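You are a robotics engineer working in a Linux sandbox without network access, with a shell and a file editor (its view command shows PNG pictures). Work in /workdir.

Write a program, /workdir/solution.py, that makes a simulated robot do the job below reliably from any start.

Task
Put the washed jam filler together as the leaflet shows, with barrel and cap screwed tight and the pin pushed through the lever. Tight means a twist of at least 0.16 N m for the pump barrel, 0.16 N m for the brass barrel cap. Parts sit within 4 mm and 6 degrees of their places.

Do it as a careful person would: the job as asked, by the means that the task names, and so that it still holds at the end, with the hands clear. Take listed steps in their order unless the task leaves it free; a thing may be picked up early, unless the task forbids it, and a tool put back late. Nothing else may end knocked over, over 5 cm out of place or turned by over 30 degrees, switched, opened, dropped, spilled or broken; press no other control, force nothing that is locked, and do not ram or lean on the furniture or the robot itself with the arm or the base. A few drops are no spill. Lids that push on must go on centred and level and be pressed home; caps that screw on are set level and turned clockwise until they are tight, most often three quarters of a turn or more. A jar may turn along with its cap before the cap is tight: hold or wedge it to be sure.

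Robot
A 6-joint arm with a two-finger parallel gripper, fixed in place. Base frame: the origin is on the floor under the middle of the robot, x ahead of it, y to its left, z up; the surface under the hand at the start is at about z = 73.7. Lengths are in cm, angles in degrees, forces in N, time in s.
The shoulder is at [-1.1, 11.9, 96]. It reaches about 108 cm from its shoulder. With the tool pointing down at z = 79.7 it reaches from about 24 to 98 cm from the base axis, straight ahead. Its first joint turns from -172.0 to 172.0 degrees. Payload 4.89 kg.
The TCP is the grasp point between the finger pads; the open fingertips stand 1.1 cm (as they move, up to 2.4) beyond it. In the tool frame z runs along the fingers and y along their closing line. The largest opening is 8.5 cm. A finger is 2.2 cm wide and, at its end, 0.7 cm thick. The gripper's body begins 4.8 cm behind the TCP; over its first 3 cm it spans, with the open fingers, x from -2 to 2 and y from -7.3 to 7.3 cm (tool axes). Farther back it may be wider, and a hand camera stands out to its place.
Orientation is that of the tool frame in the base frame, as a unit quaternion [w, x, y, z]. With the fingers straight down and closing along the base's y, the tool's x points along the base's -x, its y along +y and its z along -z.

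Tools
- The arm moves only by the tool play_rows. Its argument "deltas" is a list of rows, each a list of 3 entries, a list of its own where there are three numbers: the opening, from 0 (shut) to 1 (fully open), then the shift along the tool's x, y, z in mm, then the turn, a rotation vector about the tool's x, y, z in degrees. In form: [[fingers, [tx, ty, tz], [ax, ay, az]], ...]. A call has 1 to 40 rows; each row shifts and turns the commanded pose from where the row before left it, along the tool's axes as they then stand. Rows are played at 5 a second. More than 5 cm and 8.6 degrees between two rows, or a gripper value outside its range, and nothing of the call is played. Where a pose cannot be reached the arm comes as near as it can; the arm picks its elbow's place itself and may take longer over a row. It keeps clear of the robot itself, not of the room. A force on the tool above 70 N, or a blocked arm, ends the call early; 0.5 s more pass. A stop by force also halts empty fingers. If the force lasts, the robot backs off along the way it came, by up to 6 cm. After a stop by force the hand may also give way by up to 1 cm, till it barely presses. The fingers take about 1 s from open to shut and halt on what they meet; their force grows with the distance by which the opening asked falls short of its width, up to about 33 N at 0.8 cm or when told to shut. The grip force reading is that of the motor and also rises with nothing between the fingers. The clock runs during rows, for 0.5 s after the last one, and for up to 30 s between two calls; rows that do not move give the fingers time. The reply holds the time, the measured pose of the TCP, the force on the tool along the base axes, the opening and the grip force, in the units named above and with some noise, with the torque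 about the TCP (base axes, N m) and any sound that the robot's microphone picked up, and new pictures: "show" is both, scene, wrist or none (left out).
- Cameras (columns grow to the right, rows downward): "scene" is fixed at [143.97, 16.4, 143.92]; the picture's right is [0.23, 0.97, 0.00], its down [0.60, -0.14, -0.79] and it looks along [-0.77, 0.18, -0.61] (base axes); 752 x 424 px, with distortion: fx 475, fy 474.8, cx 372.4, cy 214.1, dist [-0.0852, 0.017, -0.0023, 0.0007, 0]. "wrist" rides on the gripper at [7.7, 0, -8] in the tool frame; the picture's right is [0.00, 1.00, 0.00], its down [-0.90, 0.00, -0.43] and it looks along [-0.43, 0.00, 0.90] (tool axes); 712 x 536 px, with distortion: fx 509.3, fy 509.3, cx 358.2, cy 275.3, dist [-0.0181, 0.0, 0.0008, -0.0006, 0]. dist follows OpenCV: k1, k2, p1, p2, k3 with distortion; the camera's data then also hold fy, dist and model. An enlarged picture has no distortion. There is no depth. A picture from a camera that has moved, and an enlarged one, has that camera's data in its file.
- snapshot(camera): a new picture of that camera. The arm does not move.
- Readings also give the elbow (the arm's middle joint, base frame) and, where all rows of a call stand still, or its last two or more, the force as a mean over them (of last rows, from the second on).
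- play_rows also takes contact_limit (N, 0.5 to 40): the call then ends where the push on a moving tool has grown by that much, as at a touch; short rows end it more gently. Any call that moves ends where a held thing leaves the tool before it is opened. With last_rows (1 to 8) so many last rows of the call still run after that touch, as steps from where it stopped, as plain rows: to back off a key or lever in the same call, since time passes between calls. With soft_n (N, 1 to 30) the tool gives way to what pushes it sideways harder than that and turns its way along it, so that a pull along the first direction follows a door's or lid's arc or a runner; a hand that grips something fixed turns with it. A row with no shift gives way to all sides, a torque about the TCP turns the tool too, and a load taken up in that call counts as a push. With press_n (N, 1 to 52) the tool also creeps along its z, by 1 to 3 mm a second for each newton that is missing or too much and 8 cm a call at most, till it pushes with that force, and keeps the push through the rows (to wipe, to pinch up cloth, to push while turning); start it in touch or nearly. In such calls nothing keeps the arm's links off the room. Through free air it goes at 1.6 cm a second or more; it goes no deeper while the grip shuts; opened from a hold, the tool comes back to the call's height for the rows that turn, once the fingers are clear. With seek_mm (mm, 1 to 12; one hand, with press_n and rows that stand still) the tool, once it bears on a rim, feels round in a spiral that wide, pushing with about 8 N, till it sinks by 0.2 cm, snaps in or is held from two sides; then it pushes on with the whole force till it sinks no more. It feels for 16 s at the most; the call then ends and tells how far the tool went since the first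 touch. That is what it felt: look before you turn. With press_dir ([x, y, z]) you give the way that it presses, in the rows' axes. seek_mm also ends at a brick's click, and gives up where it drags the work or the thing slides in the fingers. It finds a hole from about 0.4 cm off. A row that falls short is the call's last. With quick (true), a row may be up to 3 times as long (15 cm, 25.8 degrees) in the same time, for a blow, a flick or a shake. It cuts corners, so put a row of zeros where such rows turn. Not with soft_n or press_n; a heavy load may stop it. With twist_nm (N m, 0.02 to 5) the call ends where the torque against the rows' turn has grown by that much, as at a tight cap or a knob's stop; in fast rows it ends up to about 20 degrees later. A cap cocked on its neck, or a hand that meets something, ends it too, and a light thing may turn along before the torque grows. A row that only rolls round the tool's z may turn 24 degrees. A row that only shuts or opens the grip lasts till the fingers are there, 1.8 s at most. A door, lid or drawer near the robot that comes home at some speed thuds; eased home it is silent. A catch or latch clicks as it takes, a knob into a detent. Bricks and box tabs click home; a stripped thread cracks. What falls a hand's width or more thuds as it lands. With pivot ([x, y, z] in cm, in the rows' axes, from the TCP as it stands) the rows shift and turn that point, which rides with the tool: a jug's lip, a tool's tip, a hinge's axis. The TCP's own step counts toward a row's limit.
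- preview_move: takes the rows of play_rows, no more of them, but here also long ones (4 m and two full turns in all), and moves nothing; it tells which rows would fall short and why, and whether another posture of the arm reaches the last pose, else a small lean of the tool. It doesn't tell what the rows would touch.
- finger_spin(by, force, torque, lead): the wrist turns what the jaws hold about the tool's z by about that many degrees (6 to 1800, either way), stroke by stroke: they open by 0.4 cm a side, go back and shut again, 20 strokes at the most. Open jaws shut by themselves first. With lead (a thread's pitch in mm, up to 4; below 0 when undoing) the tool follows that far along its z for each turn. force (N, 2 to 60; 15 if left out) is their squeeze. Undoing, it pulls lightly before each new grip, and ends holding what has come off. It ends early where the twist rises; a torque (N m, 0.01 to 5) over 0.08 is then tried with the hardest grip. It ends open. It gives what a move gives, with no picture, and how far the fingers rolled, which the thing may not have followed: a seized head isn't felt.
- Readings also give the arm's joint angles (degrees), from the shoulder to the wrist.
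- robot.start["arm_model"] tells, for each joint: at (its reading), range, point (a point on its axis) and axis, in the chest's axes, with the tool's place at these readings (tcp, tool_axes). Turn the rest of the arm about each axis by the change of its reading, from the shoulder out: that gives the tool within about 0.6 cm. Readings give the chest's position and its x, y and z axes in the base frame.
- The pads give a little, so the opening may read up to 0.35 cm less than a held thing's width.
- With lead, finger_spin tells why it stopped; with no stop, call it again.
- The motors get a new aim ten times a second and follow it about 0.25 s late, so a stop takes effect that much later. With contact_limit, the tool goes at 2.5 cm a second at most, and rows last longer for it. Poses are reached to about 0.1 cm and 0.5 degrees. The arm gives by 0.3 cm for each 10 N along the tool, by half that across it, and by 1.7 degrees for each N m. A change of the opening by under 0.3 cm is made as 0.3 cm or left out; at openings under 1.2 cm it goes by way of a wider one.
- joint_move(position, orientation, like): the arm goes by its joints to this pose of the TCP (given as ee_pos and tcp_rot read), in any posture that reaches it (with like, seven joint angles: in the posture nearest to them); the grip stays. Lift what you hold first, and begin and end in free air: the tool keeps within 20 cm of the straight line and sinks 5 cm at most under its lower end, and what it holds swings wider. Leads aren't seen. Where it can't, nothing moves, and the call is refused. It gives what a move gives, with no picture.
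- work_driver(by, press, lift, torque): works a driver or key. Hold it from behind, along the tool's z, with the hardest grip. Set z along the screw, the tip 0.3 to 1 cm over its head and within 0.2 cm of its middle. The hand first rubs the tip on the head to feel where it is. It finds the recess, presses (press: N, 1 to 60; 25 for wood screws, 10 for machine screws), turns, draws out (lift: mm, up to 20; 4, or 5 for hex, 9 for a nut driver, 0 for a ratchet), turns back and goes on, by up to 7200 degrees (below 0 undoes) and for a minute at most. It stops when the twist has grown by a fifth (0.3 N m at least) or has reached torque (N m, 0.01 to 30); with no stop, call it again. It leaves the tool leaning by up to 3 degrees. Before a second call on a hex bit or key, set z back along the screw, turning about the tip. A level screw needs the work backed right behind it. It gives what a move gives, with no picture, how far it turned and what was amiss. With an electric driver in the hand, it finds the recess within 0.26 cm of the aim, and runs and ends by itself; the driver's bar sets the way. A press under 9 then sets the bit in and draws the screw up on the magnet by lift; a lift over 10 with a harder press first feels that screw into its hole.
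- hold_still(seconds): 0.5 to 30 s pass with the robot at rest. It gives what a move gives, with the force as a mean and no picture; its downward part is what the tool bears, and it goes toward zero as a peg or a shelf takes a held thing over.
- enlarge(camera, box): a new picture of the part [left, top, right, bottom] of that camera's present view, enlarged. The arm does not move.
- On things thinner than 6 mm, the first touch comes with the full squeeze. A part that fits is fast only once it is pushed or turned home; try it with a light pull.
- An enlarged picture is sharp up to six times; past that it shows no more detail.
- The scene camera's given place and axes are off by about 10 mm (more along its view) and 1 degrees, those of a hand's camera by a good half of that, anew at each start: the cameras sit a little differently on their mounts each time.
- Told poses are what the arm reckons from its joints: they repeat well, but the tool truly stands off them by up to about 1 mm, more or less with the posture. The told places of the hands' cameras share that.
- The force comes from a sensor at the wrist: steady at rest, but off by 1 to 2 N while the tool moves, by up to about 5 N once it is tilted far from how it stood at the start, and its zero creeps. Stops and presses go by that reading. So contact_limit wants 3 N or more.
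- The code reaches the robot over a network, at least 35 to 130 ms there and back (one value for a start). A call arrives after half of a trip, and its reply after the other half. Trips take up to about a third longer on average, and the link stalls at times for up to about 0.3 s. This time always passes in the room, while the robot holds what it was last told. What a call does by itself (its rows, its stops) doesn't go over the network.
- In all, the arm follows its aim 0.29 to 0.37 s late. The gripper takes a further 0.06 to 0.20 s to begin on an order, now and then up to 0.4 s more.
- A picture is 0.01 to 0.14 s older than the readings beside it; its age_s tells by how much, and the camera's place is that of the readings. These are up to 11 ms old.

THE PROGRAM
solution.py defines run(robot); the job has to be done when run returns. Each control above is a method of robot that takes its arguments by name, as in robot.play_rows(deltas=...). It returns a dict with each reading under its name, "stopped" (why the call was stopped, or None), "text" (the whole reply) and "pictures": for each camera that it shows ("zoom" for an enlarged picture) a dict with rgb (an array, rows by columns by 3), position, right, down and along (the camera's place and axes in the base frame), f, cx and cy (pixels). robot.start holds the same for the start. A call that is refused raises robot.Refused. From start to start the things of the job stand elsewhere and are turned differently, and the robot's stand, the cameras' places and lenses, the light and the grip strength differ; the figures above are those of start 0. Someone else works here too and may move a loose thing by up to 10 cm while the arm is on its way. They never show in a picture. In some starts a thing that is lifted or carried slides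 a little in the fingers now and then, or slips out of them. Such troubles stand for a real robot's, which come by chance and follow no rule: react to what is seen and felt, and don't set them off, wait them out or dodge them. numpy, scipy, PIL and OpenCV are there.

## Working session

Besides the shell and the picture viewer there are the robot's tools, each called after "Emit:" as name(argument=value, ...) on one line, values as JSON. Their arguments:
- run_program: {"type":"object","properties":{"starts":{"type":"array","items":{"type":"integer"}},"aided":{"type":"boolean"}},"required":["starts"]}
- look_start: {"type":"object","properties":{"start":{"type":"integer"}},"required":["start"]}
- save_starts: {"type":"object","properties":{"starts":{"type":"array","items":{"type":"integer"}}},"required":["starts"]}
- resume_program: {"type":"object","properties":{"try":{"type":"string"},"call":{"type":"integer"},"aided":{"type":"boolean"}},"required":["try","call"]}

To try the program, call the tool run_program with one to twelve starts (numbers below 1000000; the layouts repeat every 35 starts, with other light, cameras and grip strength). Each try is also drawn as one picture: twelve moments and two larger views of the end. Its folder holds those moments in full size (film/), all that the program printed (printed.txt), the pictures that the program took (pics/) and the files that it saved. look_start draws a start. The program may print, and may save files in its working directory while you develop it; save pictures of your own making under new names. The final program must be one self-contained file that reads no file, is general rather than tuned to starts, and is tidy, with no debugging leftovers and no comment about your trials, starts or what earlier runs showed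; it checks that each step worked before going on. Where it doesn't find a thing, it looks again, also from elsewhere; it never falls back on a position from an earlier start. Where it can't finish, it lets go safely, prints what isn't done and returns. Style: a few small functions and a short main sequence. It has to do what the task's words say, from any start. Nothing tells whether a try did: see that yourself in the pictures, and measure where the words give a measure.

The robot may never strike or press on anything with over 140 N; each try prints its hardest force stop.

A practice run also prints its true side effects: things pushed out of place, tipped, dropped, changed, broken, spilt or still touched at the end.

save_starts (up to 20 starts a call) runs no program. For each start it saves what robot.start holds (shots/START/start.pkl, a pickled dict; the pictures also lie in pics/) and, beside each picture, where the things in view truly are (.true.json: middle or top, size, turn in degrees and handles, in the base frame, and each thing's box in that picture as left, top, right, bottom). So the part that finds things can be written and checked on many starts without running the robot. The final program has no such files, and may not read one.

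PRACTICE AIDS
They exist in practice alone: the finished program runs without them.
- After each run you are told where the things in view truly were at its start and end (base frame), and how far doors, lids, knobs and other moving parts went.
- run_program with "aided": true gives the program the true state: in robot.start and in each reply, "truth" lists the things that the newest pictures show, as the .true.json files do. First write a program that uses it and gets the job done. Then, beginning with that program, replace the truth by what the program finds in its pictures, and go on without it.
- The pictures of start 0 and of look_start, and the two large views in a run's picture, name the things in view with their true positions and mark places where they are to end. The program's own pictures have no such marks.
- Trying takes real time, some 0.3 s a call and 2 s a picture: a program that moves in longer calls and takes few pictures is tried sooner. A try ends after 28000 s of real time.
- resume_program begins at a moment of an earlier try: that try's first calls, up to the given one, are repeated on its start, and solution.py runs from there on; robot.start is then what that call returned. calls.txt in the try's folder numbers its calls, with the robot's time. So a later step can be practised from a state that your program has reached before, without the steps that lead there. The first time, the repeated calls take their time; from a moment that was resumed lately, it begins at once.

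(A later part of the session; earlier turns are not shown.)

```bash
cd /workdir && cat src/d_arm.py src/e_parts.py
```

```text
# ---------------------------------------------------------------- the arm

SHOULDER = np.array([6.0, 0, 96])
UPPER_ARM, FOREARM, WRIST_SIDE, WRIST, HAND = 42.5, 39.2, 13.4, 10.0, 24.22
JOINT_RANGES = np.array([[-165, 165], [-90, 108], [14, 160], [-60, 268], [20, 160], [-171, 171]])
RISE = np.array([0, -1, 0, -1, 0, 0])  # raises the arm and keeps the tool's attitude
OPEN = 8.5
GIVE = 0.04  # cm for each newton of a press


def joints_for(T):
    """The joint angles that put the tool at this pose with the elbow up, or None."""
    z = T[:3, 2]
    centre = T[:3, 3] - HAND * z - SHOULDER
    if np.hypot(*centre[:2]) < 20:
        return None
    q1 = np.arctan2(centre[1], centre[0]) - np.arcsin(WRIST_SIDE / np.hypot(*centre[:2]))
    plane = np.array([[np.cos(q1), np.sin(q1), 0], [-np.sin(q1), np.cos(q1), 0], Z])
    (x, y, z), centre = T[:3, :3].T @ plane.T, plane @ centre
    link = unit([-z[2], 0, z[0]])
    out, _, up = centre - WRIST * link
    cosine = (out ** 2 + up ** 2 - UPPER_ARM ** 2 - FOREARM ** 2) / (2 * UPPER_ARM * FOREARM)
    q3 = np.arccos(np.clip(cosine, -1, 1))
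    q2 = np.arctan2(out, up) - np.arctan2(FOREARM * np.sin(q3), UPPER_ARM + FOREARM * cosine)
    q = np.degrees([q1, q2, q3, q2 + q3 + np.arctan2(link[2], link[0]), np.arccos(np.clip(z[1], -1, 1)),
                    np.arctan2(y @ link, -x @ link)])
    return q if np.all((q > JOINT_RANGES[:, 0]) & (q < JOINT_RANGES[:, 1])) else None


def arm_at(joints):
    """The tool's pose, and balls (x, y, z, radius) that enclose the arm's links."""
    q1, q2, q3, q4, q5, q6 = np.radians(joints)
    out, side, pitch = heading(joints[0]), heading(joints[0] + 90), q2 + q3 - q4
    link, down = out * np.cos(pitch) - Z * np.sin(pitch), -out * np.sin(pitch) - Z * np.cos(pitch)
    z, across = side * np.cos(q5) + down * np.sin(q5), side * np.sin(q5) - down * np.cos(q5)
    elbow = SHOULDER + UPPER_ARM * (out * np.sin(q2) + Z * np.cos(q2))
    wrist = elbow + FOREARM * (out * np.sin(q2 + q3) + Z * np.cos(q2 + q3))
    centre = wrist + WRIST_SIDE * side + WRIST * link
    links = [(SHOULDER + 13.8 * side, elbow + 13.8 * side, 5.3, 16), (elbow + 2 * side, elbow + 15 * side, 6, 5),
             (elbow + 0.7 * side, wrist + 0.7 * side, 4.2, 15), (wrist - 2 * side, wrist + WRIST_SIDE * side, 4.6, 6),
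             (centre - 12 * link, centre, 4.6, 5), (centre - 2 * z, centre + 5 * z, 4.6, 3)]
    balls = np.vstack([np.linspace([*a, radius], [*b, radius], count) for a, b, radius, count in links])
    axes = [across * np.sin(q6) - link * np.cos(q6), across * np.cos(q6) + link * np.sin(q6), z]
    return pose(np.transpose(axes), centre + HAND * z), balls


def balls_on(points, radius):
    return np.c_[points, np.full(len(points), radius)]


@functools.lru_cache(128)
def hand_balls(gap):
    return np.vstack([balls_on(PALM.points(1.5), 0.7)] + [
        balls_on(solid.skin(0.4)[0], 0) if solid.drawn else balls_on(solid.skin(0.8)[0], 0.1)
        for solid in fingers(gap).solids])


def within_ranges(joints):
    return np.clip(joints, *(JOINT_RANGES + [-3, 3]).T)


def ladder(joints):
    """This posture and ever higher ones: straight up as far as the arm reaches, then by the shoulder."""
    T, rungs = arm_at(joints)[0], [joints]
    for height in (3, 7, 12, 18, 25, 33, 42):
        higher = joints_for(shift(height * Z) @ T)
        rungs.append(within_ranges(rungs[-1] + 5 * RISE) if higher is None else higher)
    return rungs


def joint_way(a, b, step):
    """Joint angles from a (left out) to b, so that no point of the hand goes farther than step at a time."""
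    poses = [arm_at(q)[0] for q in np.linspace(a, b, 7)]
    length, degrees = 6 * np.max([apart(*pair) for pair in zip(poses, poses[1:])], axis=0)
    return list(np.linspace(a, b, int(max(length, degrees * 0.53) / step) + 2)[1:])


class Arm:
    """The robot's controls, and its latest readings."""

    def __init__(self, robot):
        self.robot, self.opening, self.preload = robot, robot.start["finger_gap"], np.zeros(3)
        self.read(robot.start)

    def read(self, reply):
        w, x, y, z = reply["tcp_rot"]
        self.T = pose(Rotation.from_quat([x, y, z, w]).as_matrix(), reply["ee_pos"])
        self.joints = np.delete(reply["joint angles"], 2)
        self.gap, self.force, self.torque = reply["finger_gap"], np.array(reply["force"]), np.array(reply["torque"])
        return reply

    @property
    def aim(self):
        """The commanded pose: after a press it lies deeper than the tool."""
        return shift(self.preload) @ self.T

    def follow(self, poses, **options):
        """Plays the poses as rows. Returns why the arm stopped early, or None."""
        for first in range(0, len(poses), 40):
            chunk = poses[first:first + 40]
            steps = [inv(a) @ b for a, b in zip([self.aim] + chunk, chunk)]
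            rows = [[float(np.clip(self.opening / OPEN, 0, 1)), (10 * step[:3, 3]).tolist(),
                     np.degrees(rotvec(step)).tolist()] for step in steps]
            stopped = self.read(self.robot.play_rows(deltas=rows, **options))["stopped"]
            self.preload = np.zeros(3)
            if stopped:
                return stopped
        return None

    def line(self, goal, step=2.0, **options):
        return self.follow(between(self.T, goal, step, 6) + [goal], **options)

    def feel(self, goal, step=0.5, limit=5):
        """Goes slowly and straight to the goal. Returns whether a touch ended the move."""
        return bool(self.line(goal, step, contact_limit=limit))

    def press(self, way, force, **options):
        self.follow([self.aim] * 8, press_n=force, press_dir=(way @ self.T[:3, :3]).tolist(), **options)
        self.preload = GIVE * force * way

    def grip(self, opening):
        if abs(opening - self.opening) > 0.1:
            self.opening, preload = opening, self.preload
            self.follow([self.aim] * 3)
            self.preload = preload

    def rest(self):
        self.read(self.robot.hold_still(seconds=0.5))

    def picture(self, camera, box=None):
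        height, width = self.robot.start["pictures"][camera]["rgb"].shape[:2]
        return self.robot.enlarge(camera=camera, box=box or [0, 0, width, height])["pictures"]["zoom"]


# ---------------------------------------------------------------- how things lie, are held and go in

UPRIGHT, LYING, FLAT, UPSIDE_DOWN = np.eye(4), turn(Y, 90), turn(X, 90), turn(Y, 180)
ROUND, TWO_FOLD = range(0, 360, 10), (0, 180)
ON_RACK = (-0.2, 1.6)
Grip = collections.namedtuple("Grip", "T width cost")


def pinches(points, width, bites, pitches, roll=0, cost=0.0):
    """Grips in a part's frame. Pitch 0 comes from its top end; the fingertips pass the point by the bite."""
    return [Grip(turn(Z, roll) @ shift(point) @ turn(Y, 180 + pitch) @ shift(0, 0, bite - fingertip(width)),
                 width, cost + 2 * (bites[0] - bite)) for point in points for bite in bites for pitch in pitches]


def side_pinches(heights, width, depths, roll=0, cost=0.0):
    """Grips across a thin part that lies low. The pads' leading corners pass its axis by the depth."""
    grips = []
    for (rank, height), depth, lean, flip in itertools.product(enumerate(heights), depths, both_ways(0, 14, 28, 42, 54), TWO_FOLD):
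        slope, side = np.tan(np.radians(abs(lean) + 0.01)), np.sign(lean + 0.01)
        touch = min(depth * (slope + 1 / slope), 2.2 * np.hypot(1, slope))
        corner = shift(depth, 0, height + side * (touch / 2 - depth * slope))
        grips.append(Grip(turn(Z, roll) @ corner @ turn(Y, 90 + lean) @ shift(1.1 * side, 0, -fingertip(width)) @ turn(Z, flip),
                          width, cost + 0.4 * rank + 3 * (depths[0] - depth)))
    return grips


def both_ways(*pitches):
    return sorted({sign * pitch for pitch in pitches for sign in (-1, 1)}, key=abs)


class Thing:
    """Something on the table: the attitudes it is usually found in, and how high over the table."""

    def __init__(self, name, shape, usual=(UPRIGHT,), lifts=(0,), symmetry=(0,), unusual=()):
        self.name, self.shape, self.lifts, self.symmetry = name, shape, lifts, symmetry
        self.usual = [resting(shape, T) for T in usual]
        self.rests = self.usual + [resting(shape, T) for T in unusual]
        lean = 6 if lifts is ON_RACK else 0.15
        self.doubt = (0.5, 0.5, 0.03 + max(lifts) / 2, lean, lean, 5)

    def is_round(self, rest):
        """Whether it looks the same from all sides in this attitude."""
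        return self.symmetry is ROUND and abs(rest[2, 2]) > 0.98


class Part(Thing):
    """A part of the filler: its seat on the base, the way out of that seat, and its grips.

    The spare grips serve only to set it down in a handier pose. It is pressed home with the push, and its
    thread takes it down the last stretch of that length.
    """

    def __init__(self, name, shape, seat, out, grips, spare_grips=(), symmetry=ROUND, push=0, thread=0, **more):
        super().__init__(name, shape, symmetry=symmetry, **more)
        self.push, self.thread = push, thread
        self.seat, self.out, self.grips, self.seating = seat, np.array(out, float), [*grips, *spare_grips], len(grips)

    def lookalikes(self, T):
        """This pose, and those that it is easily taken for from afar."""
        if abs(T[2, 2]) > 0.3:
            return [T]
        rolls = (0, 90) if self.symmetry is TWO_FOLD else (0,)
        middle = apply(T, self.shape.middle)
        return [turn(Z, flip, middle) @ T @ turn(Z, roll) for flip in TWO_FOLD for roll in rolls]

    def matches(self, A, B):
        """Whether two poses of the part are the same, as far as the job cares."""
        miss = np.linalg.norm(apply(A, self.shape.middle) - apply(B, self.shape.middle))
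        twist = 0 if self.symmetry is ROUND else min(apart(same, B)[1] for same in self.equivalents(A))
        return miss < 0.35 + self.shape.radius / 100 and angle(A[:3, 2], B[:3, 2]) < 5 and twist < 10

    def equivalents(self, T):
        """All poses that are the same as this one, given the part's symmetry."""
        if self.symmetry is ROUND and abs(T[2, 2]) < 0.98:
            T = frame(T[:3, 3], T[:3, 2], np.cross(Z, T[:3, 2]))
        return [T @ turn(Z, roll) for roll in self.symmetry]


FROM_TOP = both_ways(0, 12, 24, 36)

base = Thing("base", BASE, lifts=(-1.5, 1.5))
rack = Thing("drying rack", RACK)
stand = Thing("hopper stand", STAND, symmetry=ROUND)
table = Thing("table", TABLE)
leaflet = Part("leaflet", LEAFLET, None, Z,
               [grip._replace(T=BOARD @ shift(x, 30.1, -0.2) @ turn(X, -90) @ grip.T) for x in both_ways(0, 9, 19)
                for roll in TWO_FOLD for grip in pinches([-1.2 * Z], 0.35, [0.8], both_ways(0, 20, 40, 60), roll)],
               symmetry=(0,))

pan = Part("drip pan", PAN, TRAY, 0.4 * Z,
           pinches([1.2 * Z], 5.56, [0.6, 0.35], FROM_TOP, roll=90),
           pinches([1.2 * Z], 7.18, [0.6], FROM_TOP, cost=1.5),
           symmetry=TWO_FOLD, unusual=[UPSIDE_DOWN, FLAT])
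nozzle = Part("nozzle", NOZZLE, PORT @ shift(0, 0, -2.2), -2.2 * Y,
              side_pinches([3.6], 2.28, [0.8, 0.5]) + side_pinches([5.7, 7.2], 0.86, [0.8, 0.5, 0.25], cost=0.6),
              push=7, usual=[LYING], lifts=ON_RACK)
valve = Part("valve", VALVE, shift(0, 0, 5.9), 1.2 * Z, pinches([2.5 * Z], 1.2, [0.6, 0.3], FROM_TOP),
             unusual=[turn(Y, 110), turn(Y, 70)])
spring = Part("spring", SPRING, shift(0, 0, 7.08), 2 * Z, pinches([2.2 * Z], 3.7, [0.9], FROM_TOP), unusual=[LYING])
barrel = Part("barrel", BARREL, shift(0, 0, 5.9), 4.8 * Z, pinches([5 * Z], 4.9, [0.9], [0]),
              pinches([4 * Z], 4.9, [1.3], both_ways(25, 35, 45, 55, 70, 90, 110, 135)),
              thread=0.66, usual=[LYING], unusual=[UPRIGHT, UPSIDE_DOWN])
piston = Part("piston", PISTON, shift(0, 0, 10.75), 2.3 * Z, pinches([4.4 * Z], 1.2, [1], FROM_TOP), unusual=[LYING])
cap = Part("cap", CAP, shift(0, 0, 11.8), 4.6 * Z, pinches([0.9 * Z], 5.56, [0.6], [0]),
           pinches([0.9 * Z], 5.56, [0.3, 0], FROM_TOP, cost=0.6), thread=0.75, unusual=[UPSIDE_DOWN, LYING])
lever = Part("lever", LEVER, shift(FORK[:3, 3]) @ LYING, 2.2 * Z,
             side_pinches([6.2, 7.8, 4.6, 9.2, 2.8], 0.96, [0.55, 0.3]),
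             side_pinches([6.2, 9.2, 3.2], 1.18, [0.45, 0.2], roll=90),
             symmetry=TWO_FOLD, usual=[LYING, FLAT], lifts=ON_RACK)
pin = Part("pin", PIN, FORK @ shift(0, 0, -1.87), -3.05 * Y, side_pinches([4.45], 1.6, [0.55, 0.3, 0.15]),
           [grip._replace(T=shift(0, 0, 2.69) @ FLAT @ grip.T)
            for roll in TWO_FOLD for grip in pinches([0.6 * X, -0.6 * X], 5.38, [0.3, 0.1], [0], roll, cost=1)],
           push=8, usual=[LYING], lifts=ON_RACK)
hopper = Part("hopper", HOPPER, SOCKET @ shift(0, 0, 5.98), 1.4 * Z,
              pinches([(0, 5, 10.8), (0, -5, 10.8)], 0.42, [1.2], both_ways(0, 15, 30)),
              push=5, usual=[UPRIGHT, turn(Y, 63)], lifts=(0, 0.5), unusual=[LYING])
lid = Part("lid", LID, SOCKET @ shift(0, 0, 17.36), 0.7 * Z, pinches([2.2 * Z], 2.1, [0.9, 0.6], FROM_TOP), push=15)

ORDER = [pan, nozzle, valve, spring, barrel, piston, cap, lever, pin, hopper, lid]
THINGS = [rack, hopper, stand, lid, cap, pan, valve, lever, pin, piston, barrel, nozzle, spring]
```

```bash
cd /workdir && cat src/f_bench.py src/g_plan.py
```

```text
# ---------------------------------------------------------------- what stands where

class Bench:
    """Keeps track of the things on the table, and takes the arm about between them."""

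    def __init__(self, arm):
        self.arm, self.bodies, self.unseen, self.held = arm, {}, [], None
        self.camera = Body(None, np.eye(4), (0.6, 0.6, 0.6, 0.4, 0.4, 0.4))
        self.mount = inv(arm.T) @ View(arm.robot.start["pictures"]["wrist"], self.camera, arm.T, arm.gap).told

    def others(self, *things):
        return [body for thing, body in self.bodies.items() if thing not in (table, *things)]

    def obstacles(self, *things):
        return [self.bodies[table], Body(PEDESTAL, np.eye(4)), *self.others(*things), *self.unseen]

    def distance(self, points, thing):
        """How far each point is from the nearest other thing on the table."""
        return np.min([body.shape.distance(apply(inv(body.T), points)) for body in self.others(thing)], axis=0)

    def seat(self, part):
        """Where a part comes to rest on the base before it is screwed down."""
        return self.bodies[base].T @ shift(part.thread * Z) @ part.seat

    def join(self, part):
        """Counts a mounted part to the base from now on."""
        home = self.bodies[base]
        home.shape = Shape(*home.shape.solids, *[Solid(s.profile, s.colour, s.half, part.seat @ s.at, drawn=False)
                                                 for s in part.shape.solids])
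        self.bodies.pop(part, None)

    # Moving

    def gaps(self, joints, opening, bodies, load=None):
        """How far the arm, the hand and its load stay from each solid that is near."""
        T, links = arm_at(joints)
        hand = hand_balls(round(opening, 1))
        if load is not None:
            hand = np.vstack([hand, balls_on(apply(load.T, load.shape.points(0.7)), 0)])
        balls, gaps = np.vstack([np.c_[apply(T, hand[:, :3]), hand[:, 3]], links]), [3.0]
        for body in bodies:
            near = balls[np.linalg.norm(balls[:, :3] - body.middle, axis=1) - balls[:, 3] < body.shape.radius + 3]
            points = apply(inv(body.T), near[:, :3])
            for solid in body.shape.solids if len(near) else ():
                close = np.linalg.norm(points - solid.middle, axis=1) - near[:, 3] < solid.radius + 3
                if close.any():
                    gaps.append(np.min(solid.distance(points[close]) - near[close, 3]))
        return np.array(gaps)

    def room(self, joints):
        return self.gaps(joints, self.arm.gap, self.obstacles(), self.held).min()

    def route(self, goal):
        """Joint angles to pass on the lowest clear way to the goal."""
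        start, random = self.arm.joints, np.random.default_rng(0)
        ends = [(q, self.room(q) - 0.15) for q in (start, goal)]

        @functools.cache
        def clear(a, b, margin):
            way = joint_way(a, b, np.clip(1.5 * margin, 0.7, 2))
            return all(self.room(q) >= min(margin, *(room + 0.15 * np.abs(q - end).max() for end, room in ends))
                       for q in way[2::4] + way[::4] + way[1::2])

        up, down = ladder(start), ladder(goal)
        rungs = sorted(itertools.product(range(len(up)), repeat=2), key=sum)
        ways = [up[:a + 1] + down[b::-1] for a, b in rungs]
        ways += [up[:a + 1] + [within_ranges((up[a] + down[b]) / 2 + 8 * RISE + random.normal(0, 12, 6))] + down[b::-1]
                 for a, b in rungs * 2]
        for margin, way in itertools.product((2.5, 1.2, 0.3), ways):
            if all(clear(tuple(a), tuple(b), margin) for a, b in zip(way, way[1:])):
                return way
        raise Failed("there is no clear way for the arm")

    def travel(self, goal):
        joints = joints_for(goal)
        if joints is None:
            raise Failed("a pose is out of reach")
        way = self.route(joints)
        poses = [arm_at(q)[0] for a, b in zip(way, way[1:]) for q in joint_way(a, b, 3.0 if self.held else 4.0)]
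        stopped = self.arm.follow(poses + [goal])
        if stopped or apart(self.arm.T, goal)[0] > 1:
            raise Failed(f"the arm did not arrive ({stopped})")

    # Looking

    def look(self):
        picture = self.arm.picture("wrist")
        return View(picture, self.camera, self.arm.T, self.arm.gap)

    def viewpoint(self, point, distance, tilt, earlier=(), screens=()):
        """A clear pose near the present one that shows the point from a new side."""
        sides, options = [view.told[:3, 3] - point for view in earlier], []
        for azimuth, lean, farther in itertools.product(range(0, 360, 20), range(8, 60, 8), (1, 1.2, 1.45, 1.8)):
            side = heading(azimuth) * np.sin(np.radians(lean)) + Z * np.cos(np.radians(lean))
            T = frame(point + side * distance * farther, -side, -heading(azimuth)) @ inv(self.mount)
            joints = joints_for(T)
            if joints is not None:
                cost = abs(lean - tilt) / 16 + 3 * farther + np.abs(joints - self.arm.joints).max() / 90
                options.append((cost + abs(joints[5]) / 200 + sum(max(0, 45 - angle(side, s)) / 8 for s in sides), joints, T))
        for _, joints, T in sorted(options, key=lambda option: option[0]):
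            eye = (T @ self.mount)[:3, 3]
            if min(self.room(joints), *self.gaps(joints, OPEN, self.obstacles())) > 2 and not any(
                    body.shape.hides(apply(inv(body.T), [point]), apply(inv(body.T), eye))[0] for body in screens):
                return T
        return None

    def look_from(self, T):
        self.travel(T)
        self.arm.grip(OPEN)
        return self.look()

    def views_of(self, point, count, distance=22, screens=()):
        views = []
        for _ in range(count):
            T = self.viewpoint(point, distance, 32, views, screens)
            if T is not None:
                views.append(self.look_from(T))
        return views

    def sweep(self, tilt):
        """Pictures of the whole table."""
        spots = [(x * side, 14 * side, 0) for side in (1, -1) for x in (-42, -21, 0, 21, 42)]
        spots = apply(self.bodies[table].T, spots)
        views = []
        for spot in np.roll(spots, -np.argmin(np.linalg.norm(spots - self.arm.T[:3, 3], axis=1)), 0):
            T = self.viewpoint(spot, 44, tilt)
            if T is not None:
                views.append(self.look_from(T))
        return views

    def ground(self, step):
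        """Places all over the table."""
        x, y = np.meshgrid(*[np.arange(1 - half, half - 1, step) for half in TABLE_HALF])
        return apply(self.bodies[table].T, np.c_[x.ravel(), y.ravel(), np.zeros(x.size)])

    def masks(self, thing, views):
        """Where the pictures show the table top with no other known thing in front."""
        return [view.uncovered(self.others(thing, rack, stand)) * view.covered([self.bodies[table]]) for view in views]

    def best_fit(self, thing, poses, views):
        """Fits the thing from each of these poses. Returns the best likeness and its body."""
        others, found = self.others(thing), [(0, None)]
        for T in poses:
            body = Body(thing.shape, T, thing.doubt)
            fit([body], views, (0.4 + thing.shape.radius / 20, 0.4, 0.15), others)
            found.append((likeness(body, views, others), body))
        return max(found, key=lambda entry: entry[0])

    def find(self, thing, views, rests):
        masks, poses = self.masks(thing, views), []
        for rest in rests:
            poses += search(thing.shape, rest, views, masks, self.ground, thing.lifts, thing.is_round(rest))
        return self.best_fit(thing, poses, views)

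    def find_leaflet(self, views):
        """The leaflet stands where the largest patch of the table is covered."""
        height = self.bodies[table].T[2, 3]
        bare, seen = plan_of(views, self.masks(leaflet, views), height)
        T = best_rectangle(0.4 * seen - bare, (42, 20), height, border=2)
        return self.best_fit(leaflet, [T @ turn(Z, flip) @ shift(x, 0, 0) for flip in TWO_FOLD for x in (-3, 0, 3)], views)

    def calibrate_on_fingers(self, views):
        """A first estimate of how the camera sits, from the fingers, which all pictures have in common."""
        blend = copy.copy(views[0])
        blend.__dict__.pop("slopes", None)
        blend.rgb = np.mean([view.rgb for view in views], axis=0).astype(np.uint8)
        tries = []
        for x, y in itertools.product((-0.6, 0, 0.6), (-0.7, 0, 0.7)):
            self.camera.T = shift(x, y, 0)
            tries.append((fit(blend.hand, [blend], (0.8, 0.4, 0.15, 0.06), free=[self.camera]), self.camera.T))
        self.camera.T = max(tries, key=lambda entry: entry[0])[1]
        return blend

    def calibrate_on_base(self, views, blend):
        """Fits the camera's seat and the base's pose to each other."""
        body, hand = self.bodies[base], blend.hand[0]
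        hand.expect(np.eye(4), (0.06, 0.06, 0.06, 0.15, 0.15, 0.15))
        body.expect(upright(body.T), (1, 1, 1, 0.03, 0.03, 3))
        for reach in (0.5, 0.25, 0.12, 0.08):
            sightings = sight([body], views, reach, self.others()) + sight([hand], [blend], reach, ())
            for share in (0.5, 0.35, 0.25, 0.18, 0.18):
                adjust(sightings, [body, self.camera, hand], reach * share)
        self.bodies[table].T[2, 3] = body.T[2, 3]

    def survey(self):
        """Finds the table, the base and the leaflet, calibrates the camera, and finds the other things."""
        scene = View(self.arm.robot.start["pictures"]["scene"], Body(None, np.eye(4)), self.arm.T, self.arm.gap)
        self.bodies[table] = Body(TABLE, find_table([scene], TABLE_HEIGHT))
        self.unseen = [Body(blanket(27.5), self.bodies[table].T)]
        views = self.sweep(8)
        blend = self.calibrate_on_fingers(views)
        self.bodies[table].T = find_table(views, TABLE_HEIGHT)
        if not self.note(base, *self.find(base, views, base.usual)):
            raise Failed("the base was not found")
        self.bodies[table].T[2, 3] = self.bodies[base].T[2, 3]
        if not self.note(leaflet, *self.find_leaflet(views)):
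            raise Failed("the leaflet was not found")
        self.unseen = [Body(blanket(13), self.bodies[table].T)]
        self.calibrate_on_base(self.views_of(apply(self.bodies[base].T, [-2, 0, 7.5]), 5, 30), blend)
        for thing in THINGS:
            self.note(thing, *self.find(thing, views, thing.usual))
        self.unseen = []

    def note(self, thing, score, body):
        if score > RECOGNISED:
            self.bodies[thing] = body
        return score > RECOGNISED

    def sees(self, part):
        """Whether a picture from here shows the part where it is thought to be."""
        body = self.bodies[part]
        score, seen = self.best_fit(part, [body.T], [self.look()])
        return score > 0.8 * RECOGNISED and part.matches(seen.T, body.T)

    def inspect(self, part):
        """Looks closely at a loose part from two sides, and hunts for it if it is gone. Returns the views."""
        for attempt in range(4):
            if part in self.bodies:
                body = self.bodies[part]
                views = self.views_of(body.middle, 2, 19 + body.shape.radius, self.others(part, rack, stand))
                if self.note(part, *self.best_fit(part, part.lookalikes(body.T), views)):
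                    return views
                del self.bodies[part]
                if self.note(part, *self.find(part, views[-1:], part.usual)):
                    continue
                if self.note(part, *self.find(part, self.views_of(body.middle, 2, 40), part.rests)):
                    continue
            self.note(part, *self.find(part, self.sweep(16 + 8 * attempt), part.rests))
        raise Failed(f"the {part.name} was not found")


# ---------------------------------------------------------------- choosing grips

Hold = collections.namedtuple("Hold", "cost tool opening grip")
Move = collections.namedtuple("Move", "cost taking leaving stopover")
BACK_OFF = 5.0  # how far before a grip the hand comes to rest
STAND_OFF = 1.2  # how far before its seat's mouth a part comes to rest


class Station:
    """A pose of a part, and the ways in which the hand can take or leave it there."""

    def __init__(self, bench, part, T, lift=3 * Z, count=None, rolls=(0,)):
        self.bench, self.part, self.T, self.lift = bench, part, T, lift
        self.options, self.holds = collections.defaultdict(list), {}
        for same, roll, (k, grip) in itertools.product(part.equivalents(T), rolls, enumerate(part.grips[:count])):
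            tool = same @ turn(Z, roll) @ grip.T
            joints = joints_for(tool) if tool[2, 2] < -0.4 else None
            if joints is not None:
                strain = (joints[5] / 170) ** 2 + ramp(joints[2], 35, 14) + ramp(abs(joints[4] - 90), 40, 70)
                self.options[k].append((grip.cost / 2 + (angle(tool[:3, 2], -Z) + abs(roll)) / 25 + strain, tool))
        self.least = {k: min(ease for ease, _ in options) for k, options in self.options.items()}

    def tightness(self, tool, width, opening):
        """How near the hand comes to other things as it grips, lifts, and comes or goes empty."""
        others = self.bench.obstacles(self.part)
        stages = [(tool, width, others), (tool, opening, others + [Body(self.part.shape, self.T)]),
                  (shift(self.lift) @ tool, width, others), (tool @ shift(0, 0, -BACK_OFF), opening, others),
                  (shift(self.lift / 2) @ tool, width, others), (tool @ shift(0, 0, -2), opening, others)]
        cost = 0
        for place, gap, bodies in stages:
            joints = joints_for(place)
            gaps = [0] if joints is None else self.bench.gaps(joints, gap, bodies)
            if min(gaps) < 0.08:
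                return np.inf
            cost = max(cost, 2 * np.sum(ramp(gaps, 1.2, 0) ** 4))
        return cost

    def hold(self, k):
        """The best hold with the part's grip number k."""
        if k not in self.holds:
            grip = self.part.grips[k]
            best = Hold(np.inf, None, None, grip)
            for ease, tool in sorted(self.options[k], key=lambda option: option[0]):
                for slack, risk in ((2.0, 0), (1.2, 0.3), (0.7, 0.8)):
                    if ease + risk < best.cost - 0.3:
                        opening = min(max(grip.width + slack, 1.5), OPEN)
                        cost = ease + risk + self.tightness(tool, grip.width, opening)
                        best = Hold(cost, tool, opening, grip) if cost < best.cost else best
            self.holds[k] = best
        return self.holds[k]

    def usable(self):
        return any(self.hold(k).cost < np.inf for k in sorted(self.least, key=self.least.get))

    def move_to(self, goal, limit=50):
        """The cost and the two holds of the best move to another station, if it costs under the limit."""
        best = (np.inf, None, None)
        for least, k in sorted((self.least[k] + goal.least[k], k) for k in self.least if k in goal.least):
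            if least < limit - 0.5 and self.least[k] + goal.hold(k).cost < limit:
                cost = self.hold(k).cost + goal.hold(k).cost
                if cost < limit:
                    limit, best = cost, (cost, self.hold(k), goal.hold(k))
        return best


def free_spots(bench, part):
    """Places on the table with room round them, the handiest first."""
    places = bench.ground(3)
    inside = np.min(TABLE_HALF - np.abs(apply(inv(bench.bodies[table].T), places)[:, :2]), axis=1)
    room = np.minimum(inside, bench.distance(places, part))
    stretch = np.abs(np.linalg.norm((places - SHOULDER)[:, :2], axis=1) - 68)
    cost = (np.maximum(0, 12 - room) + np.maximum(0, stretch - 10) / 3 + 99 * (room < part.shape.radius + 0.5)
            + np.linalg.norm(places - bench.bodies[part].middle, axis=1) / 12)
    for _ in range(4):
        best = np.argmin(cost)
        if cost[best] < 99:
            yield places[best]
        cost[np.linalg.norm(places - places[best], axis=1) < 10] = 99


def lies_flat(part, T):
    """Whether this is the lever with its eye's hole upright. The fingers can't take it by its cheeks then."""
    return part is lever and abs(T[2, 1]) > 0.7


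def rolling_stroke(bench, T):
    """Where the shut fingertips press on the flat lever's handle, and which way they roll it onto its edge."""
    handle, along = apply(T, 13.2 * Z), unit(T[:3, 2] * [1, 1, 0])
    for side, flip in itertools.product((1, -1), repeat=2):
        way = side * np.cross(Z, along)
        tool = frame(handle - 0.7 * way + (0.97 + fingertip(0)) * Z, -Z, flip * along)
        postures = [joints_for(shift(move) @ tool) for move in (3 * Z, 0 * Z, 3 * way, 3 * way + 3 * Z)]
        swept = np.vstack([apply(T, LEVER.points(1.0)) + step * way for step in (0, 1.5, 3)])
        if all(q is not None and min(bench.gaps(q, 0, bench.obstacles(lever))) > 1 for q in postures) \
                and bench.distance(swept, lever).min() > 1:
            return tool, way
    return None


def plan_move(bench, part):
    """Holds to take the part and to leave it, and the pose to set it down in if it needs a new grip first."""
    out = bench.bodies[base].T[:3, :3] @ (part.out + STAND_OFF * unit(part.out))
    start = Station(bench, part, bench.bodies[part].T, rolls=both_ways(0, 8, 16) if part is lever else [0])
    seat = Station(bench, part, bench.seat(part), out, part.seating)
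    if not (start.usable() and seat.usable()):
        return None
    best = Move(*start.move_to(seat), None)
    for spot in free_spots(bench, part):
        if best.cost < 8 or best.stopover is not None:
            break
        stops = [Station(bench, part, shift(spot) @ turn(Z, yaw) @ rest) for rest in part.rests
                 for yaw in ([0] if part.is_round(rest) else range(0, 360, 45))]
        onward = {stop: 4 + (stop.move_to(seat)[0] if not lies_flat(part, stop.T) else 9 if rolling_stroke(bench, stop.T) else np.inf)
                  for stop in stops}
        for _ in range(3):
            for stop in sorted(stops, key=onward.get):
                cost, taking, leaving = start.move_to(stop, min(best.cost, 50) - onward[stop])
                if taking:
                    best = Move(cost + onward[stop], taking, leaving, stop.T)
            if best.taking:
                break
            onward = {stop: min(onward[stop], *(4 + stop.move_to(via, 50 - onward[via])[0] + onward[via] for via in stops))
                      for stop in stops}
    return best if best.taking else None


def leaflet_aside(bench, part):
    """The nearest pose of the leaflet in which it leaves the arm room to take the part, or None."""
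    body = bench.bodies.pop(leaflet)
    move = plan_move(bench, part)
    bench.bodies[leaflet] = body
    for x, y in sorted(itertools.product(range(-24, 25, 2), (0, -3, -6)), key=np.linalg.norm) if move else ():
        T = body.T @ shift(x, y, 0)
        path = np.vstack([apply(P, LEAFLET.points(2.0)) for P in between(body.T, T, 3, 5)])
        if np.all(np.abs((inv(bench.bodies[table].T) @ T)[:2, 3]) < TABLE_HALF - 5) and bench.distance(path, leaflet).min() > 1 \
                and min(bench.gaps(joints_for(move.taking.tool), move.taking.opening, [Body(LEAFLET, T)])) > 2.5:
            return T
    return None
```

```bash
cd /workdir && cat src/h_task.py; cat exp/debug.py; cat build.sh lg.sh
```

```text
# ---------------------------------------------------------------- handling parts

TWIST = 0.3  # N m, well over the 0.16 that counts as tight
LEAD = 0.24  # cm of thread to a turn


class Load(Body):
    """A part in the fingers, with the hold by which it was taken."""

    def __init__(self, part, hold, tool):
        super().__init__(part.shape, inv(tool) @ hold.tool @ inv(hold.grip.T), on_tool=True)
        self.part, self.hold = part, hold

    def check(self, view):
        """Finds how the part sits in the fingers: it may have slid or turned between the pads."""
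        lean = 0.6 if self.part.lifts is ON_RACK else 0.15
        self.expect(self.T, (0.05, 0.1, 0.05, lean, lean, lean))
        tries = [(fit([self], [view], (0.3, 0.12, 0.06)) + 0.06, self.T)]
        down = -view.tool[2, :3] * [1, 0, 1]
        for slide, swivel in itertools.product((0, 0.6, 1.2), (0, -12, 12)):
            slid = Body(self.shape, shift(slide * down) @ turn(Y, swivel, 1.5 * Z) @ self.T, (0.4, 0.05, 0.4, 0.3, 8, 0.3), True)
            tries.append((fit([slid], [view], (0.5, 0.25, 0.12, 0.06)), slid.T))
        score, self.T = max(tries, key=lambda entry: entry[0])
        if score < 0.5:
            raise Failed(f"the {self.part.name} does not sit well in the fingers")
        return tries

    def tool_for(self, T, planned):
        """The tool's pose, near the planned one, that has the part at T."""
        now = planned @ self.T
        if self.part.symmetry is ROUND:
            return frame(T[:3, 3], T[:3, 2], now[:3, 1]) @ inv(self.T)
        return min(self.part.equivalents(T), key=lambda same: apart(same, now)[1]) @ inv(self.T)


def let_go(bench, opening):
    bench.held = None
    bench.arm.grip(opening)
    bench.arm.line(bench.arm.T @ shift(0, 0, -BACK_OFF), 1.0)


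def take_hold(bench, part, hold):
    """Shuts the fingers on the part, provided that it is still where it was seen."""
    arm = bench.arm
    arm.grip(hold.opening)
    bench.travel(hold.tool @ shift(0, 0, -BACK_OFF))
    if not bench.sees(part):
        raise Failed(f"the {part.name} is no longer where it was")
    if not arm.feel(hold.tool) and bench.sees(part):
        arm.grip(0)
        if abs(arm.gap - hold.grip.width) < 0.3:
            return
    let_go(bench, hold.opening)
    raise Failed(f"the fingers missed the {part.name}")


def pick(bench, part, hold):
    take_hold(bench, part, hold)
    del bench.bodies[part]
    bench.held = Load(part, hold, bench.arm.T)
    if bench.arm.feel(shift(3 * Z) @ bench.arm.T, limit=15):
        raise Failed(f"the {part.name} did not come up")
    bench.held.check(bench.look())


def set_down(bench, T, hold):
    load = bench.held
    bench.travel(shift(3 * Z) @ load.tool_for(T, hold.tool))
    load.check(bench.look())
    lower(bench, load.tool_for(T, hold.tool), hold.opening)


def lower(bench, tool, opening):
    """Lowers the load until it touches, and leaves it there."""
    arm, load = bench.arm, bench.held
    if not arm.feel(shift(0.5 * Z) @ tool, limit=4):
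        arm.feel(shift(-0.1 * Z) @ tool, 0.15, 4)
    bench.bodies[load.part] = Body(load.shape, arm.T @ load.T)
    let_go(bench, opening)


def line_up(bench, hold):
    """Brings the load before its seat and takes aim. Returns the tool's pose with the part seated."""
    load, home = bench.held, bench.bodies[base]
    seat = bench.seat(load.part)
    out = home.T[:3, :3] @ (load.part.out + STAND_OFF * unit(load.part.out))
    bench.travel(shift(out) @ load.tool_for(seat, hold.tool))
    view = bench.look()
    load.check(view)
    seen = Body(home.shape, home.T, (0.08, 0.08, 0.03, 0.01, 0.01, 0.1))
    if fit([seen], [view], (0.3, 0.12, 0.06), [load]) < 0.35:
        raise Failed("the base is no longer where it was")
    return load.tool_for(seen.T @ inv(home.T) @ seat, hold.tool)


def insert(bench, hold):
    """Slides the load into its seat by touch, feeling for the mouth if it lands on the rim."""
    arm, part = bench.arm, bench.held.part
    out = bench.bodies[base].T[:3, :3] @ part.out
    way = -unit(out)
    for _ in range(3):
        seated = line_up(bench, hold)

        def is_short():
            return (seated - arm.T)[:3, 3] @ way > 0.25

        arm.feel(shift(out - 0.4 * way) @ seated)
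        for search_options in ({}, {"seek_mm": 3}, {}):
            arm.feel(shift(0.2 * way) @ seated, 0.2)
            if not is_short() or arm.gap < 0.15:
                break
            arm.press(way, 8, **search_options)
            seated = shift((seated - arm.T)[:3, 3] @ way * way) @ arm.T
        if arm.gap < 0.15:
            raise Failed(f"the {part.name} slipped out of the fingers")
        if not is_short():
            if part.push:
                arm.press(way, part.push)
            bench.bodies[part] = Body(part.shape, bench.seat(part))
            return let_go(bench, hold.opening)
        arm.line(shift(out - STAND_OFF * way) @ seated, 0.5)
    raise Failed(f"the {part.name} does not go in")


def roll_lever(bench, tool, way):
    """Rolls the flat lever a quarter turn under the fingertips."""
    arm, body = bench.arm, bench.bodies[lever]
    arm.grip(0)
    bench.travel(shift(3 * Z) @ tool)
    if not bench.sees(lever):
        raise Failed("the lever is no longer where it was")
    arm.feel(shift(-0.3 * Z) @ tool, 0.3, 4)
    arm.press(-Z, 6)
    arm.follow(between(arm.aim, shift(3 * way) @ arm.aim, 0.2, 1))
    arm.line(shift(3 * Z) @ arm.T, 0.5)
    body.T = shift(1.5 * way) @ turn(np.cross(Z, way), 90, body.middle) @ body.T


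def slide_leaflet(bench, T):
    """Takes the leaflet by its top edge and slides it over the table to this pose."""
    bench.inspect(leaflet)
    body = bench.bodies[leaflet]
    T = shift((body.T - T)[2, 3] * Z) @ T
    _, taking, leaving = Station(bench, leaflet, body.T, 0 * Z).move_to(Station(bench, leaflet, T, 0 * Z))
    if not taking:
        raise Failed("there is no way to grip the leaflet")
    take_hold(bench, leaflet, taking)
    bench.arm.feel(leaving.tool, limit=10)
    body.T = bench.arm.T @ inv(taking.grip.T)
    let_go(bench, leaving.opening)


def turning_range(bench, part, opening):
    """The longest clockwise run of tool poses round a seated part in which the hand is clear."""
    runs = [[]]
    for yaw in range(0, -720, -5):
        tool = bench.seat(part) @ turn(Z, yaw) @ part.grips[0].T
        joints = joints_for(tool)
        if joints is not None and abs(joints[5]) < 160 and min(bench.gaps(joints, opening, bench.obstacles(part))) > 0.5:
            runs[-1].append(tool)
        else:
            runs.append([])
    return max((run[:25] for run in runs if run), key=lambda run: len(run) - apart(run[0], bench.arm.T)[1] / 60)


def bears_twist(arm, idle):
    """Turns on a degree at a time. Returns whether the part then holds against the full twist."""
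    for _ in range(25):
        arm.follow([arm.aim @ turn(Z, 1)] * 3)
        if arm.torque[2] - idle > TWIST + 0.2:
            return True
    return False


def screw_tight(bench, part):
    """Turns the seated part clockwise, stroke by stroke, until it is tight."""
    arm, grip = bench.arm, part.grips[0]
    opening = grip.width + 0.9
    stroke = turning_range(bench, part, opening)
    take_hold(bench, part, Hold(0, stroke[0], opening, grip))
    for count in range(20):
        sunk = shift(-min(part.thread, count * LEAD * 5 * (len(stroke) - 1) / 360) * Z)
        if count:
            arm.grip(opening)
            arm.follow([sunk @ tool for tool in stroke[::-1]] + [sunk @ stroke[0]])
            arm.grip(0)
        idle = arm.torque[2]
        stopped = arm.follow([sunk @ tool for tool in stroke[1:]], press_n=5, twist_nm=0.15)
        arm.preload = -GIVE * 5 * Z
        if stopped and bears_twist(arm, idle):
            return let_go(bench, opening)
    let_go(bench, opening)
    raise Failed(f"the {part.name} does not get tight")


def advance(bench, part):
    """Looks where the part is and makes the next move with it. Returns whether it is seated."""
    bench.inspect(part)
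    T = bench.bodies[part].T
    if part.matches(T, bench.seat(part)):
        return True
    if lies_flat(part, T) and (stroke := rolling_stroke(bench, T)):
        roll_lever(bench, *stroke)
    elif move := plan_move(bench, part):
        pick(bench, part, move.taking)
        if move.stopover is None:
            insert(bench, move.leaving)
            return bench.sees(part)
        set_down(bench, move.stopover, move.leaving)
    elif (aside := leaflet_aside(bench, part)) is not None:
        slide_leaflet(bench, aside)
    else:
        raise Failed(f"there is no way to grip the {part.name}")
    return False


def free_hand(bench):
    """Puts a load back where it came from. One that has slipped out is taken to lie under the hand."""
    arm, load = bench.arm, bench.held
    if load is None:
        return
    arm.rest()
    if arm.gap > 0.15:
        bench.travel(shift(3 * Z) @ load.hold.tool)
        lower(bench, load.hold.tool, load.hold.opening)
    else:
        place = apply(arm.T @ load.T, load.shape.middle)[:2]
        bench.bodies[load.part] = Body(load.shape, shift(place, bench.bodies[table].T[2, 3]) @ load.part.usual[0])
        bench.held = None


def mount(bench, part):
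    """Gets the part onto its seat, with new tries where a move goes wrong."""
    for _ in range(9):
        try:
            if advance(bench, part):
                return
        except Failed as failure:
            print(f"Trying again: {failure}.")
            free_hand(bench)
    raise Failed(f"the {part.name} could not be fitted")


def run(robot):
    bench = Bench(Arm(robot))
    bench.survey()
    leaflet_home = bench.bodies[leaflet].T
    for part in ORDER:
        mount(bench, part)
        if part.thread:
            screw_tight(bench, part)
        bench.join(part)
    if apart(bench.bodies[leaflet].T, leaflet_home)[0] > 1:
        slide_leaflet(bench, leaflet_home)


# ======== development only
import pickle, traceback, time
np.set_printoptions(precision=2, suppress=True, linewidth=200)
_out = open('log.txt', 'w'); _print = print
def print(*a, **k): _print(*a, **k, file=_out, flush=True)
NAME = {v: k for k, v in list(globals().items()) if isinstance(v, Thing)}
class Spy:
    def __init__(s, r): s.r = r; s.start = r.start; s.Refused = r.Refused; s.n = 0; s.truth = {}
    def __getattr__(s, name):
        def f(**kw):
            r = getattr(s.r, name)(**kw); s.n += 1; s.last = r
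            for t in r.get('truth', []): s.truth[t['name']] = t
            o = {k: (np.round(v, 2).tolist()) for k, v in kw.items() if k not in ('deltas', 'camera', 'box')}
            extra = [l for l in r['text'].split('\n') if l.split(':')[0] not in ('time_s','ee_pos','tcp_rot','force','torque','finger_gap','grip_force','joint angles','elbow','chest position','chest axes','mean force','truth','stops so far',"joints allow a turn about the tool's z of")]
            if name != 'enlarge' and 'ee_pos' in r:
                print(f"  #{s.n} t{r['time_s']:.0f} {name[:4]}{len(kw.get('deltas', []))} {o or ''} p{r['ee_pos']} F{r.get('mean force', r['force'])} M{r['torque']} g{r['finger_gap']}/{r['grip_force']}", ' '.join(extra)[:260])
            return r
        return f
LOG = []; MARK = {}
def wrap(owner, name, after=None, before=None):
    g = owner if isinstance(owner, dict) else None
    f = g[name] if g else getattr(owner, name)
    def w(*a, **k):
        b = before(*a, **k) if before else None
        t = time.process_time(); r = f(*a, **k); w.t = time.process_time() - t
        if after: after(r, b, w.t, *a, **k)
        return r
    g.__setitem__(name, w) if g else setattr(owner, name, w)
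def ps(T): return f"{T[:3,3]} z{T[:3,2]} x{T[:3,0]}"
def state(b): return dict(camera=b.camera.T, bodies={NAME[k]: v.T for k, v in b.bodies.items()}, held=b.held and b.held.T)
def _look(v, _, t, b):
    n = b.arm.robot.n; LOG.append(dict(n=n, tool=v.tool, gap=b.arm.gap, part=CUR[0], **state(b))); v.n = n; print(f'  #{n} look')
CUR = [None]
G = globals()
wrap(Bench, 'look', _look)
wrap(Bench, 'best_fit', lambda r, _, t, b, thing, poses, views, *a: print(f' fit {NAME[thing]} {r[0]:.2f}', r[1] and f'{r[1].middle} z{r[1].T[:3,2]}', [v.n for v in views]))
wrap(Bench, 'calibrate_on_base', lambda r, _, t, b, views, blend: print(' camera', b.camera.T[:3, 3], np.degrees(rotvec(b.camera.T)), 'hand', blend.hand[0].T[:3, 3], 'base', ps(b.bodies[base].T), [round(support(sight([b.bodies[base]], [v], .1, ())), 2) for v in views]))
wrap(G, 'plan_move', lambda r, _, t, b, part: print(f' plan {t:.1f}s', *([f'cost {h.cost:.1f} open {h.opening:.1f} tilt {angle(h.tool[:3,2],-Z):.0f} q{joints_for(h.tool).round()}' for h in r[1:3]] + [r.taking.grip.T[:3, 3], 'stopover' if r.stopover is not None else ''] if r else ['NONE'])))
def _fit(r, old, t, bodies, views, *a, **k):
    b = bodies[0]
    if len(views) == 1 and 'free' not in k and len(b.shape.solids) > 9:
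        print('   base', f'{r:.2f} moved', (b.T - old)[:3, 3])
wrap(G, 'fit', _fit, lambda bodies, *a, **k: bodies[0].T)
def _check(r, old, t, l, view):
    d = lambda e: f"{e[0]:.2f} {apply(e[1], l.shape.middle) - apply(old, l.shape.middle)} {np.degrees(rotvec(e[1] @ inv(old))).round(1)}"
    best = max(r[1:], key=lambda e: e[0]); print('   held', d(r[0]), 'SLID' if best[0] > r[0][0] else 'loose', d(best), f'{t:.1f}s')
wrap(Load, 'check', _check, lambda l, v: l.T)
def _mount(b, part):
    CUR[0] = NAME[part]; print('==', NAME[part], 'after call', b.arm.robot.n); MARK[NAME[part]] = dict(n=b.arm.robot.n, **state(b)); pickle.dump(MARK, open('mark.pkl', 'wb'))
wrap(G, 'mount', None, _mount)
_run = run
def run(robot):
    try: _run(Spy(robot))
    except Exception: print(traceback.format_exc()); _print(traceback.format_exc()[-200:])
    finally: pickle.dump(LOG, open('log.pkl', 'wb'))
cd /workdir && cat src/[a-z]_*.py $@ > solution.py && python3 -m py_compile solution.py && wc -l solution.py
# lg.sh run from [to]
sed -n "/$2/,/${3:-ZZZZ}/p" /workdir/runs/$1/log.txt | grep -v "look$" | sed -e "s/'contact_limit'/cl/; s/{'seconds': 0.5} //; s/, /,/g; s/'press_dir': [^]]*]//" | cut -c1-${W:-330}
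```

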